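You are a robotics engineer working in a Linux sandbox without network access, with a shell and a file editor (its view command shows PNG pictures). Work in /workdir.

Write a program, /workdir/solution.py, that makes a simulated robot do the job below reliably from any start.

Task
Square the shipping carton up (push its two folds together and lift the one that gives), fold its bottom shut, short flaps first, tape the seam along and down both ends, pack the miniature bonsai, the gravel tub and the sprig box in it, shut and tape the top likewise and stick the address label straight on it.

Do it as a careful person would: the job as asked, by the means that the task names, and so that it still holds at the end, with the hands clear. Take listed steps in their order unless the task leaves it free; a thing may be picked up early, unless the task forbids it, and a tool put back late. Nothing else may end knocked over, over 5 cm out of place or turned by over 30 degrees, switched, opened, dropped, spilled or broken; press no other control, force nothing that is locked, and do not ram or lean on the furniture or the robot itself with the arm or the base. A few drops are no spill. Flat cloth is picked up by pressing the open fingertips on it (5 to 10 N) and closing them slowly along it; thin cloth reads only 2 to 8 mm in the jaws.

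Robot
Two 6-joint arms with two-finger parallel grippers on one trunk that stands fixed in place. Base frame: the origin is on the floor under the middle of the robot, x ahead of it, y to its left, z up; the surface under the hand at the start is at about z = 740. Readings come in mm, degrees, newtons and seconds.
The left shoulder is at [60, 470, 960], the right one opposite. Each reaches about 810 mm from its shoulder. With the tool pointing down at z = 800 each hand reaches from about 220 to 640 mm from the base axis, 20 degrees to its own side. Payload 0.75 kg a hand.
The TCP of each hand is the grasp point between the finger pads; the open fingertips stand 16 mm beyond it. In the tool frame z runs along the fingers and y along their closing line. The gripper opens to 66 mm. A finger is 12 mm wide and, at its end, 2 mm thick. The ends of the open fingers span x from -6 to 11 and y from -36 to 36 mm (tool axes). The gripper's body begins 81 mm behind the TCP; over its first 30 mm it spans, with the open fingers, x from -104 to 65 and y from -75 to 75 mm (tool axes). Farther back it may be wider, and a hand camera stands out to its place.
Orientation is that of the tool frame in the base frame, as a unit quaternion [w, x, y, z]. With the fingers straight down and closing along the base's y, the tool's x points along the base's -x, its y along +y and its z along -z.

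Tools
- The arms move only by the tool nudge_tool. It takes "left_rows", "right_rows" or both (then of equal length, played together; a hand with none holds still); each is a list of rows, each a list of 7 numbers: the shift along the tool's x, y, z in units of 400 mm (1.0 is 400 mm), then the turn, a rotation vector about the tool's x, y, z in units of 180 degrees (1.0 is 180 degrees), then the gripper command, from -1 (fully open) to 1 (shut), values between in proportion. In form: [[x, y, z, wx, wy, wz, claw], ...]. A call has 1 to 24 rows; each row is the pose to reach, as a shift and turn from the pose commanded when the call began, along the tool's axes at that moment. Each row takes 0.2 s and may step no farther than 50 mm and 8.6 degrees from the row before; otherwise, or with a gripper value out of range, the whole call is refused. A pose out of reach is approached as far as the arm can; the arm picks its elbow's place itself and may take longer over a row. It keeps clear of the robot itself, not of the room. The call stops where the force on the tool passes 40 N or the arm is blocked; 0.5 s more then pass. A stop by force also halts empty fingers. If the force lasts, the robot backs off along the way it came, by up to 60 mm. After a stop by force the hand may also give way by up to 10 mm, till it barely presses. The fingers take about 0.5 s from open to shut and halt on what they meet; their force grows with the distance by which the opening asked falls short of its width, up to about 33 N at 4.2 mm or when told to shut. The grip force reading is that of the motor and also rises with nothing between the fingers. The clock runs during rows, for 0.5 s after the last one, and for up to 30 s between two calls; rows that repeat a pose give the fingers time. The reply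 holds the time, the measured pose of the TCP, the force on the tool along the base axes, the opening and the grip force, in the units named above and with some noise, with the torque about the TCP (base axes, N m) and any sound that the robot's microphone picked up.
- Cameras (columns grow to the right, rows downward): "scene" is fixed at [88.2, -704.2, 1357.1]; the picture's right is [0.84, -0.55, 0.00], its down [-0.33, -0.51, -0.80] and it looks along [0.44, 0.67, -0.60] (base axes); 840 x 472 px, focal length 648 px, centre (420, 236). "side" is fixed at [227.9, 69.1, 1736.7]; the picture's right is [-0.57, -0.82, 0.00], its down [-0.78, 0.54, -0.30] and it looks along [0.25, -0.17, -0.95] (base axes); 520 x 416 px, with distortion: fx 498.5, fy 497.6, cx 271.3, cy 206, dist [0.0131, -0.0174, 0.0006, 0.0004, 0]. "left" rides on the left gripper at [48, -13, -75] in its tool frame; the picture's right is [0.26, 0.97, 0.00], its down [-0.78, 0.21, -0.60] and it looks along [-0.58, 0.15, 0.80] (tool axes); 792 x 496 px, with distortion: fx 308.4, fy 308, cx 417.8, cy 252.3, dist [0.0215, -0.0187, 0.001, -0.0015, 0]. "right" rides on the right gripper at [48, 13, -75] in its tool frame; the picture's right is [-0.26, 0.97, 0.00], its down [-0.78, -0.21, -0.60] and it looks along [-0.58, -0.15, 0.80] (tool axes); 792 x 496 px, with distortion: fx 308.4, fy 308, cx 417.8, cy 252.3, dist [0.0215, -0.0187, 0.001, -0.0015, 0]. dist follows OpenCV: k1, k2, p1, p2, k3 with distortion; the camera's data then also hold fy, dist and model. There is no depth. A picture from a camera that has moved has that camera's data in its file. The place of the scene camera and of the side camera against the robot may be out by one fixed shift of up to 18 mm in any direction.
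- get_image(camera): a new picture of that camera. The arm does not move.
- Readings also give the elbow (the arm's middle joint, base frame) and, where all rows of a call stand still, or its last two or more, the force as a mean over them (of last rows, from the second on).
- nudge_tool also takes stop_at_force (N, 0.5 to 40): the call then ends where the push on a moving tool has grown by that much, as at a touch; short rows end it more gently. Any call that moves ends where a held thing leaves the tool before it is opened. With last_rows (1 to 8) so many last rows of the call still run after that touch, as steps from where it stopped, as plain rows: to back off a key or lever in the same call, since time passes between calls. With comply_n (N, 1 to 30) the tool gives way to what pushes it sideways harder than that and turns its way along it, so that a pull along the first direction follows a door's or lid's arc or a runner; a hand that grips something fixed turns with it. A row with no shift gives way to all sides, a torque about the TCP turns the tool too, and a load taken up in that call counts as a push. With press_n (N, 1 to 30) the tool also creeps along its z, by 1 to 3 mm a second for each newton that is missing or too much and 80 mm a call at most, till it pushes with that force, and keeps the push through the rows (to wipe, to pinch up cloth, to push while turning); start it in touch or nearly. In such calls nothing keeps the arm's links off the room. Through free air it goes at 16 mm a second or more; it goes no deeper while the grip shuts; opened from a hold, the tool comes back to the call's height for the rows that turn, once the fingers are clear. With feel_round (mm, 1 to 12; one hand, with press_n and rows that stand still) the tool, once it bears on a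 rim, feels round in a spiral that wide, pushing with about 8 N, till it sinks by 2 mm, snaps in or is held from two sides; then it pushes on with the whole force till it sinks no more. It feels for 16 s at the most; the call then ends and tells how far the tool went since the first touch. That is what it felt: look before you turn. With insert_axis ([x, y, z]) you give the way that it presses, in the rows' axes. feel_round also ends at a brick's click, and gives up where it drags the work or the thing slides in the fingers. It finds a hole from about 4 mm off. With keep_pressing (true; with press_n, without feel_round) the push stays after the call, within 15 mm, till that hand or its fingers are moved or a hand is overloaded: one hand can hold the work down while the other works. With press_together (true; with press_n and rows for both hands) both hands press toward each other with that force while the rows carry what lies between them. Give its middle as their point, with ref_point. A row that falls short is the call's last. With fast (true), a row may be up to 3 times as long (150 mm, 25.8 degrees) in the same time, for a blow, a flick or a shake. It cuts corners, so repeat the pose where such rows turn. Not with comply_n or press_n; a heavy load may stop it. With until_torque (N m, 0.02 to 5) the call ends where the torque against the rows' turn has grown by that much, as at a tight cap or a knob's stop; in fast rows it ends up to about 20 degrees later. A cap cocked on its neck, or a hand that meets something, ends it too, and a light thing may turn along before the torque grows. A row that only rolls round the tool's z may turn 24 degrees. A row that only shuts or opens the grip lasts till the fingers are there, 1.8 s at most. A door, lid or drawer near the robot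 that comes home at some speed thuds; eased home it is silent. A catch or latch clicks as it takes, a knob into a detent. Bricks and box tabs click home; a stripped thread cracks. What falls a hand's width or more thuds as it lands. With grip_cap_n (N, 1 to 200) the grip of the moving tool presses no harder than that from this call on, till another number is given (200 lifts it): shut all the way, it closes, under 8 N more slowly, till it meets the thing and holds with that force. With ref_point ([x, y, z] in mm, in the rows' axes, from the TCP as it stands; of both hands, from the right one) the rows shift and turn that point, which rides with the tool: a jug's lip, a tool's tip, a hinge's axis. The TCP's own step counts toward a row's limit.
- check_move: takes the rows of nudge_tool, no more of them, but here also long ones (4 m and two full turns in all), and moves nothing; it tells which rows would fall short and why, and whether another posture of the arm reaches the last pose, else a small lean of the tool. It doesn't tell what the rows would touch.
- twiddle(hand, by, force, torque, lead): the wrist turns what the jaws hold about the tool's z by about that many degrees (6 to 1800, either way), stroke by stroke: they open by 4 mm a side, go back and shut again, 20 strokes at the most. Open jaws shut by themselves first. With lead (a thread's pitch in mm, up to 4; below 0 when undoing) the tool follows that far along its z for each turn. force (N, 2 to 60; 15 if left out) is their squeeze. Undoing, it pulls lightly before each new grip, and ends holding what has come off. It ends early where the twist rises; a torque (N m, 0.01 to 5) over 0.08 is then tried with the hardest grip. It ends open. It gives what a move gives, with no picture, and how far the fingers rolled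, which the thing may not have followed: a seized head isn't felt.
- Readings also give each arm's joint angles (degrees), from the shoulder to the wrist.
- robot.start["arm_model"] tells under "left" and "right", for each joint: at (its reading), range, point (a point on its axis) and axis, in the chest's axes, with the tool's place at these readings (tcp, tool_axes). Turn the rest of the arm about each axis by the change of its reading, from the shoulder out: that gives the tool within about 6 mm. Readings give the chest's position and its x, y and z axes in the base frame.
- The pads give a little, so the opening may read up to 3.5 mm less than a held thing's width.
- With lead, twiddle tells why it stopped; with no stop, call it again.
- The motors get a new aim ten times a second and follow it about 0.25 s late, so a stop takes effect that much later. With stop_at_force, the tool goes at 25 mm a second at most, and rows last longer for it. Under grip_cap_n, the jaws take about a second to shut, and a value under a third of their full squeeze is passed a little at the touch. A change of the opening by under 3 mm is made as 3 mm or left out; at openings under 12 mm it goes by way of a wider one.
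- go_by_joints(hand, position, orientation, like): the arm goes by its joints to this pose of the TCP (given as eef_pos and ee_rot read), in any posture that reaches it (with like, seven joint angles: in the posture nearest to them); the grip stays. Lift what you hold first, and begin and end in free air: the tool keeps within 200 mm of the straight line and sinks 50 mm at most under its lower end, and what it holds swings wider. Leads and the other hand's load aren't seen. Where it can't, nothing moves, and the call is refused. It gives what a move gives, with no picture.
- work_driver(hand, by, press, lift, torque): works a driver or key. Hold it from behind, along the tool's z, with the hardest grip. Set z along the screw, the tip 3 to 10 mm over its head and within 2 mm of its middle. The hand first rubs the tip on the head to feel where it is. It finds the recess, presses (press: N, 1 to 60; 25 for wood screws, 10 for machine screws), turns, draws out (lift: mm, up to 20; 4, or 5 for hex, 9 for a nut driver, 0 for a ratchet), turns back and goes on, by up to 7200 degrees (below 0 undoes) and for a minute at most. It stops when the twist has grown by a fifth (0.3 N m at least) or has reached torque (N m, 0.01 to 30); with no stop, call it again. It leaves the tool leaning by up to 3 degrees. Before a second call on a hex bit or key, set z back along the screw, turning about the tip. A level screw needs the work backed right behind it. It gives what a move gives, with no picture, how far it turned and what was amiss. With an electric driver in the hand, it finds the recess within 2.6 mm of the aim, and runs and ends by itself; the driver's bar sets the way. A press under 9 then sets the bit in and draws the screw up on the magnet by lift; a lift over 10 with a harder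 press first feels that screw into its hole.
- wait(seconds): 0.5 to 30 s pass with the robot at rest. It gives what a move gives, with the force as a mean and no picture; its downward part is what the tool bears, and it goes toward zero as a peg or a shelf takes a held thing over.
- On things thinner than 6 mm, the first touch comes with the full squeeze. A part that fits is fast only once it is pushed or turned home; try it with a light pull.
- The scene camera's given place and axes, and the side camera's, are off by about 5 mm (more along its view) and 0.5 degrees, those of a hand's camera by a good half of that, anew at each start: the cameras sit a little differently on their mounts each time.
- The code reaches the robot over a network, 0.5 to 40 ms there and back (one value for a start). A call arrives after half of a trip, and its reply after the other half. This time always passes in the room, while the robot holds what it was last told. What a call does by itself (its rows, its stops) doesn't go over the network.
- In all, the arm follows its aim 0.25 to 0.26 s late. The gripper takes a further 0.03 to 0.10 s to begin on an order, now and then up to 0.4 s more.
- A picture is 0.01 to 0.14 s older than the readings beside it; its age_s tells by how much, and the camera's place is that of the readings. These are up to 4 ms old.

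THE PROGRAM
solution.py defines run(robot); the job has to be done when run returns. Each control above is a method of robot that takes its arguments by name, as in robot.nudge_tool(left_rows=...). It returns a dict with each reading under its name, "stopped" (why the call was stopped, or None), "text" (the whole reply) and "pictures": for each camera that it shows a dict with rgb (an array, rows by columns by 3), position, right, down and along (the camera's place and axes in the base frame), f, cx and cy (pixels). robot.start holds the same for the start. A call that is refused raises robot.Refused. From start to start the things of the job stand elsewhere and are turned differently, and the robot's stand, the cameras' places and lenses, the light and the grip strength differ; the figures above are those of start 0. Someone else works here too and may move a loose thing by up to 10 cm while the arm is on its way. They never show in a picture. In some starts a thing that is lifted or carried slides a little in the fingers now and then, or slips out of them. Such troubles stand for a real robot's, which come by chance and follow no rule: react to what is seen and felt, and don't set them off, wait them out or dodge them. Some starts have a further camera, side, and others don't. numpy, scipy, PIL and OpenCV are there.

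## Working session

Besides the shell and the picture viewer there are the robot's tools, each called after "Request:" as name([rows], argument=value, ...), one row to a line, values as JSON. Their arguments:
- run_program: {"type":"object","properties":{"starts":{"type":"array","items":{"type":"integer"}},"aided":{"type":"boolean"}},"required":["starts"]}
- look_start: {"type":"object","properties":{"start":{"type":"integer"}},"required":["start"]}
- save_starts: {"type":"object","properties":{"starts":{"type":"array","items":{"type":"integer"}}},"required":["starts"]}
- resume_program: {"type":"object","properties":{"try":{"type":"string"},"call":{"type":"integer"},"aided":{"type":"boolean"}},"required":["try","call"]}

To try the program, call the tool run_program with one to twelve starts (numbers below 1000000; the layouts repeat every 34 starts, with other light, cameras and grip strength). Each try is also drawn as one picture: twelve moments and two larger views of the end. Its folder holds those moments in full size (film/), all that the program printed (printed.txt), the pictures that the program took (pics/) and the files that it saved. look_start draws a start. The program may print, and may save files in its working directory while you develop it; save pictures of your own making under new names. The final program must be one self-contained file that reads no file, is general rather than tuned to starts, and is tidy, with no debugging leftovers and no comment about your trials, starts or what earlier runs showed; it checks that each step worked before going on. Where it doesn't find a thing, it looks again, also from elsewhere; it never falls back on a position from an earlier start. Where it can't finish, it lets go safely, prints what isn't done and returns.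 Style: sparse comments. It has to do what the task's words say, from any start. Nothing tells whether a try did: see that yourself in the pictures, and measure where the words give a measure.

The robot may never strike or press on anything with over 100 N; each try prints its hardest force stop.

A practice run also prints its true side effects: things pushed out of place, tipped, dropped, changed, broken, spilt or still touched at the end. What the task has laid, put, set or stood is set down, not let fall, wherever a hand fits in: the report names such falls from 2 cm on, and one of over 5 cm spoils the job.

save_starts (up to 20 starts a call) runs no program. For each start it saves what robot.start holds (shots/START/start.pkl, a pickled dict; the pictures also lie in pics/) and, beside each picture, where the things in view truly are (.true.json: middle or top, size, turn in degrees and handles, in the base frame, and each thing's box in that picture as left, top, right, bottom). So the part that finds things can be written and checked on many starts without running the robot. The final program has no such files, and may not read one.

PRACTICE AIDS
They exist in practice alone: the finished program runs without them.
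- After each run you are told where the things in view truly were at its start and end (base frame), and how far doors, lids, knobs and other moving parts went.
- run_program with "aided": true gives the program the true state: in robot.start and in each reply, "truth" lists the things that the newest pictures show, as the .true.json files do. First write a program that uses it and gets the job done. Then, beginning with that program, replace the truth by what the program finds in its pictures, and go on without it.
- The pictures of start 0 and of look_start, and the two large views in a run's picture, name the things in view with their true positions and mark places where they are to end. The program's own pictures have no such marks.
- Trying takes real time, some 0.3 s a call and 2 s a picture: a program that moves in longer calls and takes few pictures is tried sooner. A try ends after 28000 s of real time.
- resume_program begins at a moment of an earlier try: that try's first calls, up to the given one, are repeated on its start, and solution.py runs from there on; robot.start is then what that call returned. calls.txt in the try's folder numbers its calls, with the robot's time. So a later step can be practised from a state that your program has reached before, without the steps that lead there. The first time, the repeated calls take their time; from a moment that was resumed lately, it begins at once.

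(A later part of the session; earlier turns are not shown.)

View /workdir/tmp/m.png

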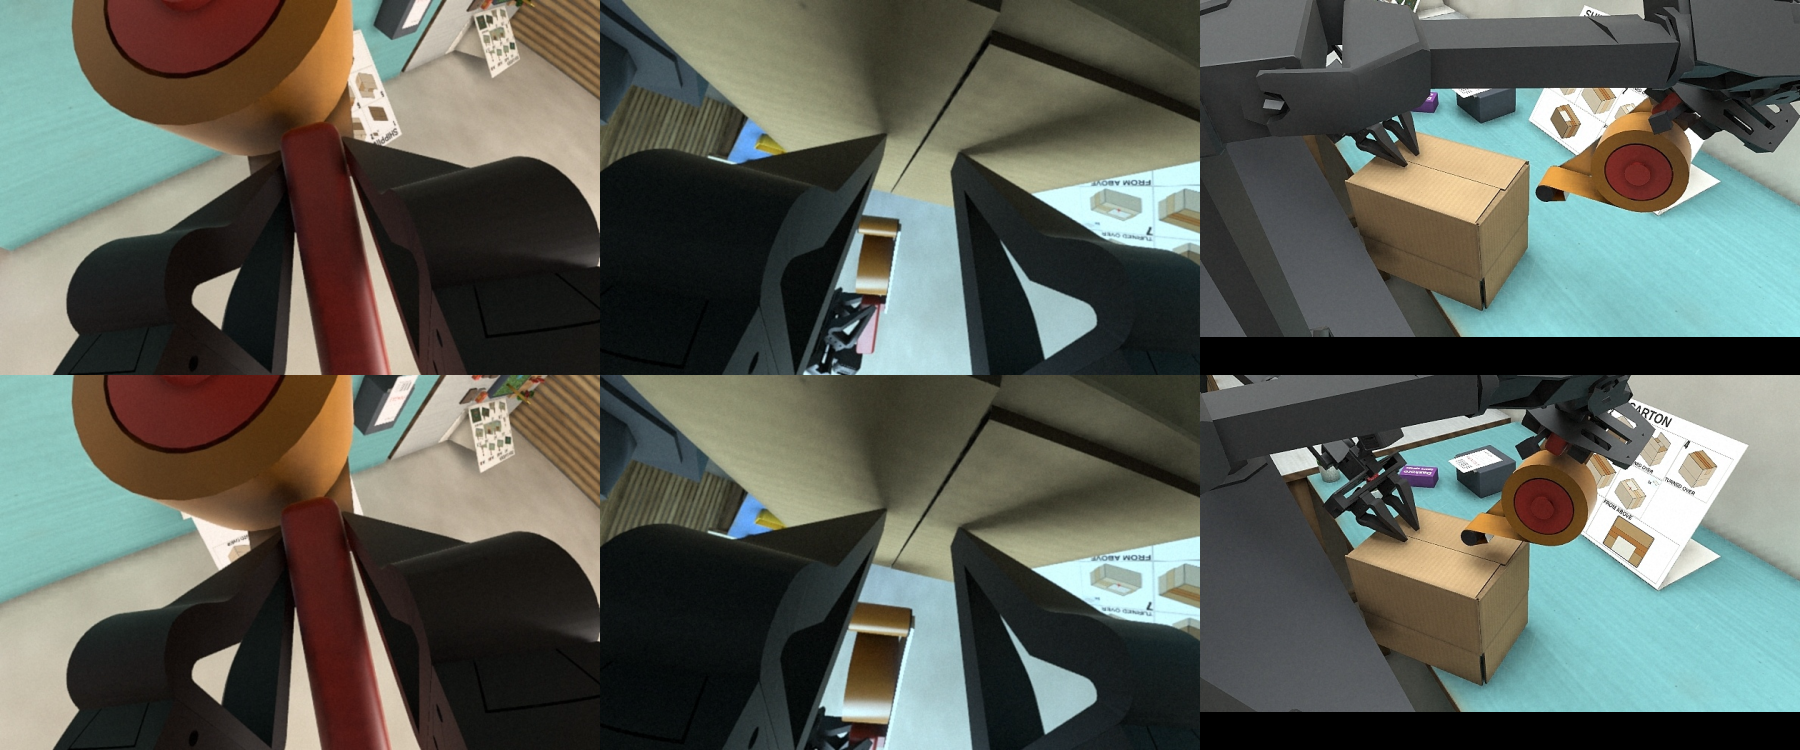

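```bash
cd /workdir; ls; wc src/*; cat bd; cat src/a_kin.py src/b_rig.py
```

```text
__pycache__
bd
dev
last
mk
mo
out
pics
runs
shots
solution.py
src
start0
tmp
  111   398  6707 src/a_kin.py
  159   687 10767 src/b_rig.py
  204   819 15005 src/c_see.py
  120   549  9776 src/d_find.py
   51   286  3401 src/e_plan.py
   95   506  7543 src/f_clear.py
   97   486  7503 src/g_flaps.py
   96   458  8056 src/h_square.py
   35   149  2798 src/i_tape.py
   17    51  1061 src/y_run.py
  985  4389 72617 total
#!/usr/bin/env python3
# bd [last step] [run first-step]   builds the dev solution
import sys,glob,pickle,base64,os
os.chdir('/workdir'); a=sys.argv[1:]; last=int(a[0]) if a else 99; st=''; off=first=0
if len(a)>1:
    d=sorted(glob.glob(f'runs/{a[1]}*'))[0]; first=int(a[2]); off,raw=pickle.load(open(d+'/state.pkl','rb'))[first]; st=base64.b64encode(raw).decode(); print('resume',os.path.basename(d),'call',off)
src=''.join(open(x).read() for x in sorted(glob.glob('src/[a-y]_*.py')))+f'\nSTATE={st!r}; OFFSET={off}; FIRST={first}; LAST={last}\n'+open('dev/hook.py').read()
compile(src,'solution.py','exec'); open('solution.py','w').write(src)
"""Builds, packs, tapes and labels a shipping carton with two arms. Millimetres, degrees and newtons throughout."""
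from copy import copy
from itertools import product

import cv2
import numpy as np
from scipy.spatial.transform import Rotation

HANDS=('left','right')
SIDE={'left':-1,'right':1}
OTHER={'left':'right','right':'left'}
TABLE=740.
UP=np.array([0,0,1.])
Q_LOW=np.array([-175,-104,2,-175,-105,-175.])
Q_HIGH=np.array([175,70,155,175,126,175.])
STIFFNESS=np.array([72,160,136,100,60,20.])
FLANGE_TO_TOOL=np.array([[0,0,1.],[0,1,0],[-1,0,0]])
WRIST=199.6
TIP=16.
norm=np.linalg.norm

class Trouble(Exception):
    """A step did not go as planned."""

#: Geometry and kinematics
def sin(deg): return np.sin(np.radians(deg))
def cos(deg): return np.cos(np.radians(deg))
def rx(deg): c,s=cos(deg),sin(deg); return np.array([[1,0,0],[0,c,-s],[0,s,c]])
def ry(deg): c,s=cos(deg),sin(deg); return np.array([[c,0,s],[0,1,0],[-s,0,c]])
def rz(deg): c,s=cos(deg),sin(deg); return np.array([[c,-s,0],[s,c,0],[0,0,1]])
def spin(vector): return Rotation.from_rotvec(vector,degrees=True).as_matrix()
def spin_of(R): return Rotation.from_matrix(R).as_rotvec(degrees=True)
def wrap(deg,period=360): return (deg+period/2)%period-period/2
def unit(v): return np.asarray(v,float)/norm(v,axis=-1,keepdims=True)
def level(head): return np.array([cos(head),sin(head),0.])
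def bearing(v): return np.degrees(np.arctan2(v[1],v[0]))
def cross(a,b): return a[...,[1,2,0]]*b[...,[2,0,1]]-a[...,[2,0,1]]*b[...,[1,2,0]]
def frame(z,y):
    z=unit(z); y=unit(y-z*(y@z))
    return np.stack([cross(y,z),y,z],1)
def orient(head,down,roll=0.):
    """Tool orientation; at roll 0 the fingers close level and the camera is underneath."""
    return rz(head)@ry(down)@FLANGE_TO_TOOL@rz(roll)
def by_tip(point,R): return point-R[:,2]*TIP,R
def shoulder(hand): return np.array([60,-470.*SIDE[hand],960])
def chain(hand,q):
    """TCP, tool axes, and a point on and the direction of each joint axis."""
    s=SIDE[hand]; base=shoulder(hand); waist=rz(s*q[0]); upper=waist@ry(q[1]); fore=upper@ry(q[2]-90)
    elbow=base+upper@[60,0,300]; wrist=elbow+fore[:,0]*300; flange=fore@rx(s*q[3])@ry(q[4])
    axes=np.array([s*UP,upper[:,1],upper[:,1],s*fore[:,0],flange[:,1],s*flange[:,0]])
    return wrist+flange[:,0]*WRIST,flange@rx(s*q[5])@FLANGE_TO_TOOL,np.array([base,base,elbow,wrist,wrist,wrist]),axes
def fk(hand,q): return chain(hand,q)[:2]
def mounted(hand,error,p,R): M=spin(error[3:]); return shoulder(hand)+M@(p-shoulder(hand))+error[:3],M@R
def chains(hand,Q):
    """Elbows, wrists, TCPs and tool axes of many postures at once."""
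    s=SIDE[hand]
    def about(axis,deg): return Rotation.from_rotvec(deg[:,None]*np.eye(3)[axis],degrees=True).as_matrix()
    upper=about(2,s*Q[:,0])@about(1,Q[:,1]); fore=upper@about(1,Q[:,2]-90)
    elbow=shoulder(hand)+upper@[60,0,300]; wrist=elbow+fore[...,0]*300
    flange=fore@about(0,s*Q[:,3])@about(1,Q[:,4])@about(0,s*Q[:,5])
    return elbow,wrist,wrist+flange[...,0]*WRIST,flange@FLANGE_TO_TOOL
def ik(hand,p,R,near=None):
    s=SIDE[hand]; wrist=p-R[:,2]*WRIST-shoulder(hand); r=np.hypot(*wrist[:2]); span=norm(wrist); upper=np.hypot(60,300)
    if not 60<span<upper+299: return None
    lean=np.arctan2(r,wrist[2])-np.arccos((upper**2+span**2-300**2)/(2*upper*span))
    pitch=np.degrees(np.arctan2(upper*np.cos(lean)-wrist[2],r-upper*np.sin(lean)))
    q2=np.degrees(lean-np.arctan2(60,300)); M=(rz(bearing(wrist))@ry(pitch)).T@R@FLANGE_TO_TOOL.T
    hand_angles=np.degrees([s*np.arctan2(M[1,0],-M[2,0]),np.arccos(np.clip(M[0,0],-1,1)),s*np.arctan2(M[0,1],M[0,2])])
    q=np.array([s*bearing(wrist),q2,pitch-q2+90,*hand_angles])
    if near is None: return q
    options=np.array([q,flipped(q)]); options[:,3::2]=near[3::2]+wrap(options[:,3::2]-near[3::2])
    return options[np.abs(options-near).sum(1).argmin()]
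def flipped(q): return np.array([*q[:3],wrap(q[3]+180),-q[4],wrap(q[5]+180)])
def jacobian(hand,q):
    p,_,points,axes=chain(hand,q)
    return np.vstack([cross(axes,p-points).T/1000,axes.T])
def slack(hand,q):
    """How far each joint sags under the arm's weight, and how far friction makes it trail."""
    p,_,points,axes=chain(hand,q); base,elbow,wrist=points[1:4]; load=np.zeros(6)
    for mass,centre,n in((.8,base+.68*(elbow-base),2),(.75,elbow+.6*(wrist-elbow),3),(.95,(wrist+p)/2,6)):
        load[:n]+=(cross(centre-points[:n],-UP*mass*.00981)*axes[:n]).sum(1)
    return load*[0,.135,.15,.3,.15,0],np.array([.21,.2+.05*abs(load[1]),.42,.1,.1,.22])
def hand_balls(hand,gap):
    """Spheres (x, y, z, radius) that cover the gripper, in tool axes."""
    fingers=[(0,s*(gap/2+y),z,r) for s in(-1,1) for y,z,r in((1,12,6),(4,0,11),(8,-18,17),(12,-40,24),(12,-62,26))]
    rail=[(x,y,-85,18) for x in(-17,17) for y in(-60,-30,0,30,60)]
    body=[(-5,0,-115,42),(0,0,-160,42),(0,0,-200,45),(-90,0,-113,35),(-55,0,-110,25),(50,13*SIDE[hand],-85,25)]
    return np.array(fingers+rail+body,float)
def arm_balls(hand,Q,gap,load=()):
    elbow,wrist,p,R=chains(hand,np.atleast_2d(Q)); balls=np.vstack([hand_balls(hand,gap),*load]); t=np.linspace(0,.85,5)[:,None]
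    centres=[p[:,None]+balls[:,:3]@R.transpose(0,2,1),elbow[:,None]+(wrist-elbow)[:,None]*t,shoulder(hand)+(elbow-shoulder(hand))[:,None]*t[2:]]
    return np.concatenate(centres,1),np.r_[balls[:,3],[40]*5,[50]*3]
def spare(hand,Q):
    """Least room to the joint limits, the wrist's singularity, full stretch and the robot's trunk."""
    Q=np.atleast_2d(Q); centres,radii=arm_balls(hand,Q,66); stretch=norm(chains(hand,Q)[1]-shoulder(hand),axis=1).max()
    trunk=(np.maximum(centres[...,0]-174,centres[...,2]-846)-radii).min()+6
    lean=np.abs(Q[:,4:5])*np.c_[cos(Q[:,3]),sin(Q[:,3])]; bend=norm(np.linspace(lean,np.vstack([lean[1:],lean[-1]]),6),axis=-1)
    return min((Q-Q_LOW).min(),(Q_HIGH-Q).min(),bend.min()-10,(592-stretch)*.7,trunk)
def postures(hand,path):
    """The better of the two wrist branches along a path of poses: its spare room and joint angles."""
    Q=[ik(hand,p,R) for p,R,*_ in path]
    if any(q is None for q in Q): return -99,None
    Q=np.unwrap(Q,period=360,axis=0); other=(Q-Q[0])*[1,1,1,1,-1,1]+flipped(Q[0])
    return max(((spare(hand,x),x) for x in(Q,other)),key=lambda option:min(option[0],20)+3*(option[1][0,4]>0))
def block(origin,head,*spans):
    """An obstacle made of boxes, each given by its least and greatest corner."""
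    low,high=np.array(spans,float).transpose(1,0,2)
    return np.array(origin,float),rz(head),(low+high)/2,(high-low)/2
def block_gap(thing,points):
    origin,R,centres,halves=thing; beyond=np.abs(((points-origin)@R)[...,None,:]-centres)-halves
    return (norm(np.maximum(beyond,0),axis=-1)+np.minimum(beyond.max(-1),0)).min(-1)

#: Moving the soft arms
class Arm:
    """One arm: what it was told, what it should reach, and the errors of its joints, its camera and its stand."""
    def __init__(self,hand,reading):
        self.hand=hand; self.error=np.zeros(18); self.gap=66.; self.load=(); self.held=None
        self.update(reading); self.forget(); camera=reading['pictures'][hand]; p,R=self.read
        self.lens=(R.T@(np.array(camera['position'])-p),R.T@camera_axes(camera))
    def update(self,reading):
        w,x,y,z=reading[self.hand+'_ee_rot']
        self.read=(np.array(reading[self.hand+'_eef_pos'],float),Rotation.from_quat([x,y,z,w]).as_matrix())
        self.angles=self.refined(np.delete(reading[self.hand+'_joint angles'],2),*self.read)
        self.opening=reading[self.hand+'_opening']
    def refined(self,q,p,R):
        """Joint readings sharpened by the finer reading of the tool's pose."""
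        rough,axes=fk(self.hand,q); J=jacobian(self.hand,q); J[:3]*=5
        error=np.r_[(p-rough)/200,np.radians(spin_of(R@axes.T))]
        return q+np.degrees(np.linalg.solve(J.T@J+.01*np.eye(6),J.T@error))
    def forget(self):
        self.told=self.read; self.lost=True; self.goal=None; self.bias=np.zeros(6); self.way=np.zeros(6); self.exert()
    def exert(self,force=(0,0,0),torque=(0,0,0)): self.wrench=np.r_[force,torque].astype(float)
    @property
    def q(self): return self.angles+self.error[:6]
    @property
    def pose(self): return mounted(self.hand,self.error[12:],*fk(self.hand,self.q))
    @property
    def aim(self): return self.goal or self.pose
    @property
    def miss(self): return self.pose[0]-self.aim[0]
    def give(self,direction):
        """Millimetres that the tool yields for each newton along a direction."""
        lever=direction@jacobian(self.hand,self.q)[:3]
        return 1000*(lever*lever/STIFFNESS).sum()
    def solved(self,p,R,near): return ik(self.hand,*mounted(self.hand,-self.error[12:],p,R),near)
    def line(self,p,R=None,gap=None,step=40.):
        p0,R0=self.aim; turn=np.zeros(3) if R is None else spin_of(R0.T@R)
        n=int(max(1,np.ceil(norm(p-p0)/step),np.ceil(norm(turn)/7)))
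        return [(p0+(p-p0)*k/n,R0@spin(turn*k/n),gap) for k in range(1,n+1)]
    def commands(self,path):
        """Poses to ask for so that the tool truly follows the path and exerts its wrench."""
        q=moved=self.q; out=[]
        for p,R,*gap in path:
            q=self.solved(p,R,q)
            if q is None or abs(q[4])<6 or (q<Q_LOW-6).any() or (q>Q_HIGH+6).any(): raise Trouble(f'the {self.hand} hand cannot reach {np.round(p)}')
            sag,friction=slack(self.hand,q); going=np.abs(q-moved)>.06
            self.way=np.where(going,np.sign(q-moved),self.way*.7); moved=np.where(going,q,moved)
            strain=np.degrees(jacobian(self.hand,q).T@self.wrench/STIFFNESS)
            asked=np.clip(q-self.error[:6]-sag+friction*self.way+self.bias+strain,Q_LOW+.3,Q_HIGH-.3)
            out.append((*fk(self.hand,asked),gap[0] if gap else None))
        self.goal=tuple(path[-1][:2])
        return out

class Rig:
    """Both arms, the cameras and the things that the arms must keep clear of."""
    def __init__(self,robot):
        self.robot=robot; self.arms={hand:Arm(hand,robot.start) for hand in HANDS}
        self.things={}; self.places={}; self.carton=self.gun=None; self.edge=self.ground=None; self.heard=''; self.scene_error=np.zeros(6); self.tints={}
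    def __getitem__(self,hand): return self.arms[hand]
    def call(self,control,**arguments):
        try: reply=getattr(self.robot,control)(**arguments)
        except self.robot.Refused as refusal: raise Trouble(f'{control} was refused: {refusal}')
        for arm in self.arms.values(): arm.update(reply)
        self.heard+=' '+(reply.get('heard') or '')
        return reply
    def wait(self,seconds): self.call('wait',seconds=seconds)
    def play(self,paths,**options):
        """Runs a path of (position, orientation, finger gap) for one hand or both together."""
        n=max(map(len,paths.values())); asked={h:self[h].commands(path+path[-1:]*(n-len(path))) for h,path in paths.items()}
        rows={h:[] for h in paths}; last={h:self[h].told for h in paths}
        for k in range(n):
            steps={h:(asked[h][k][0]-last[h][0],spin_of(last[h][1].T@asked[h][k][1])) for h in paths}
            m=int(max(max(norm(shift)/49,norm(turn)/8.4) for shift,turn in steps.values()))+1
            for h,(shift,turn) in steps.items():
                rows[h]+=[(last[h][0]+shift*j/m,last[h][1]@spin(turn*j/m),asked[h][k][2]) for j in range(1,m+1)]; last[h]=asked[h][k]
        n=len(rows[h])
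        for batch in np.array_split(np.arange(n),(n+23)//24):
            arguments={}
            for h in paths:
                arm=self[h]; p0,R0=arm.told; arguments[h+'_rows']=[]
                for p,R,gap in(rows[h][k] for k in batch):
                    arm.gap=arm.gap if gap is None else gap
                    row=(*((p-p0)@R0/400),*(spin_of(R0.T@R)/180),np.clip(1-arm.gap/33,-1,1))
                    arguments[h+'_rows'].append([float(value) for value in row])
                arm.told=(p,R)
            reply=self.call('nudge_tool',**arguments,**options)
            why=reply['stopped'] or next((line for line in reply['text'].split('\n') if 'out of reach' in line),None)
            if why:
                for h in HANDS:
                    if h in paths or h in why: self[h].forget()
                raise Trouble(why)
    def move(self,hand,p,R=None,gap=None,step=40.): self.play({hand:self[hand].line(p,R,gap,step)})
    def shift(self,hand,by,gap=None,step=40.): self.move(hand,self[hand].aim[0]+by,None,gap,step)
    def move_both(self,poses,step=40.): self.play({h:self[h].line(*pose,step=step) for h,pose in poses.items()})
    def grip(self,hands,gap,rows=4,**options): self.play({h:[(*self[h].aim,gap)]*rows for h in hands},**options)
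    def settle(self,*hands,tolerance=1.,tries=4,most=1.5):
        """Trims the joints' aim until the tools stand where they should."""
        for _ in range(tries):
            off=[self[h] for h in hands if norm(self[h].miss)>tolerance]
            if not off: break
            for arm in off: arm.bias=np.clip(arm.bias+.85*(arm.solved(*arm.aim,arm.q)-arm.q),-most,most)
            self.play({arm.hand:[arm.aim] for arm in off})
    def hop(self,hand,q):
        """Goes by the joints, which also makes the commanded pose known again."""
        arm=self[hand]; asked=np.clip(q-arm.error[:6]-slack(hand,q)[0],Q_LOW+.3,Q_HIGH-.3); p,R=fk(hand,asked); x,y,z,w=Rotation.from_matrix(R).as_quat().tolist()
        self.call('go_by_joints',hand=hand,position=p.tolist(),orientation=[w,x,y,z],like=np.insert(asked,2,0).tolist())
        arm.told=(p,R); arm.goal=mounted(hand,arm.error[12:],*fk(hand,q)); arm.lost=False
    def clearance(self,hand,Q,gap=None,skip=(),alone=False):
        """Distance from the arm to the table, the trunk, the known things and the other arm, for each posture."""
        arm,other=self[hand],self[OTHER[hand]]; centres,radii=arm_balls(hand,Q,arm.gap if gap is None else gap,arm.load)
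        gaps=[block_gap(thing,centres) for name,thing in self.things.items() if name not in skip]
        gaps.append(np.maximum(centres[...,0]-174,centres[...,2]-846)+8+30*alone)
        gaps.append(np.maximum(norm(centres[...,:2]-shoulder(hand)[:2],axis=-1)-70,centres[...,2]-1020)+999*(np.arange(len(radii))>=len(radii)-8))
        if 'table' not in skip: gaps.append(centres[...,2]-TABLE)
        if not alone:
            (others,),sizes=arm_balls(other.hand,other.q,other.gap,other.load)
            squares=(centres**2).sum(-1)[...,None]-2*centres@others.T+(others**2).sum(-1)
            gaps.append((np.sqrt(np.maximum(squares,0))-sizes).min(-1)-10)
        return (np.min(gaps,0)-radii).min(1)
    def rate(self,hand,path,gap=0,skip=('carton','table'),enough=15):
        """How comfortably a hand can follow a path; below zero it cannot."""
        room,Q=postures(hand,path)
        return room if Q is None else min(room,self.clearance(hand,Q,gap,skip,True).min(),enough)
    def route(self,hand,start,end,gap,room=25.):
        """A way through joint space, found with two random trees."""
        ends=self.clearance(hand,np.array([start,end]),gap)-3; rng=np.random.default_rng(1)
        def span(a,b): return norm((a-b)*[8,8,6,3,4,1.5],axis=-1)
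        def free(a,b):
            Q=np.linspace(a,b,int(span(a,b)/22)+2); needed=np.minimum(ends[0]+.1*span(Q,start),ends[1]+.1*span(Q,end))
            return (self.clearance(hand,Q,gap)>=np.minimum(room,needed)).all()
        if free(start,end): return [start,end]
        low=[-60,-80,22,-170,min(16,start[4],end[4]),-170]; trees=([[start]],[[end]])
        for k in range(1500):
            scatter=rng.normal(size=6)*[8,12,12,20,15,20]*rng.uniform(.3,1.5+k/200)
            q=np.clip(start+(end-start)*rng.choice([0,1,rng.random()])+scatter,low,Q_HIGH-8); joined=[]
            for tree in trees:
                branch=min(tree,key=lambda way:span(way[-1],q))
                if free(branch[-1],q): tree.append(branch+[q]); joined.append(branch)
            if len(joined)==2: break
        else: raise Trouble(f'there is no free way for the {hand} hand')
        way=joined[0]+[q]+joined[1][::-1]
        for _ in range(25):
            i,j=sorted(rng.choice(len(way)-1,2,replace=False)); a,b=(way[n]+(way[n+1]-way[n])*rng.random() for n in(i,j))
            if free(a,b): way=way[:i+1]+[a,b]+way[j+1:]
        return way
    def travel(self,hand,pose,gap=None,then=()):
        """Goes round all known things to a pose, in the posture that suits the path which follows."""
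        arm=self[hand]; room,Q=postures(hand,[pose,*then])
        if room<-4: raise Trouble(f'the {hand} hand cannot reach {np.round(pose[0])}')
        if arm.lost: self.hop(hand,arm.q)
        way=self.route(hand,arm.q,Q[0],max(arm.gap,gap or 0)); Q=np.vstack([np.linspace(a,b,30) for a,b in zip(way,way[1:])])
        p,R=chains(hand,Q)[2:]; turns=np.degrees(Rotation.from_matrix(R[:-1].transpose(0,2,1)@R[1:]).magnitude())
        cost=np.r_[0,np.cumsum(np.max([norm(np.diff(p,axis=0),axis=1)/40,turns/7.2,np.abs(np.diff(Q,axis=0)).max(1)/11],0)+1e-9)]
        marks=np.linspace(0,cost[-1],int(cost[-1])+2)[1:]; rows=[]; side=np.sign(arm.q[4]); arm.bias=np.zeros(6); arm.exert()
        for q in np.stack([np.interp(marks,cost,joint) for joint in Q.T],1):
            if q[4]*side>=9: rows.append((*fk(hand,q),gap)); continue
            if rows: self.play({hand:rows})
            self.hop(hand,q); rows=[]; side=np.sign(q[4])*(abs(q[4])>=9)
        self.play({hand:rows or [(*pose[:2],gap)]})
    def look(self,*cameras): return [View(self,name,self.robot.get_image(camera=name)['pictures'][name]) for name in cameras]
```

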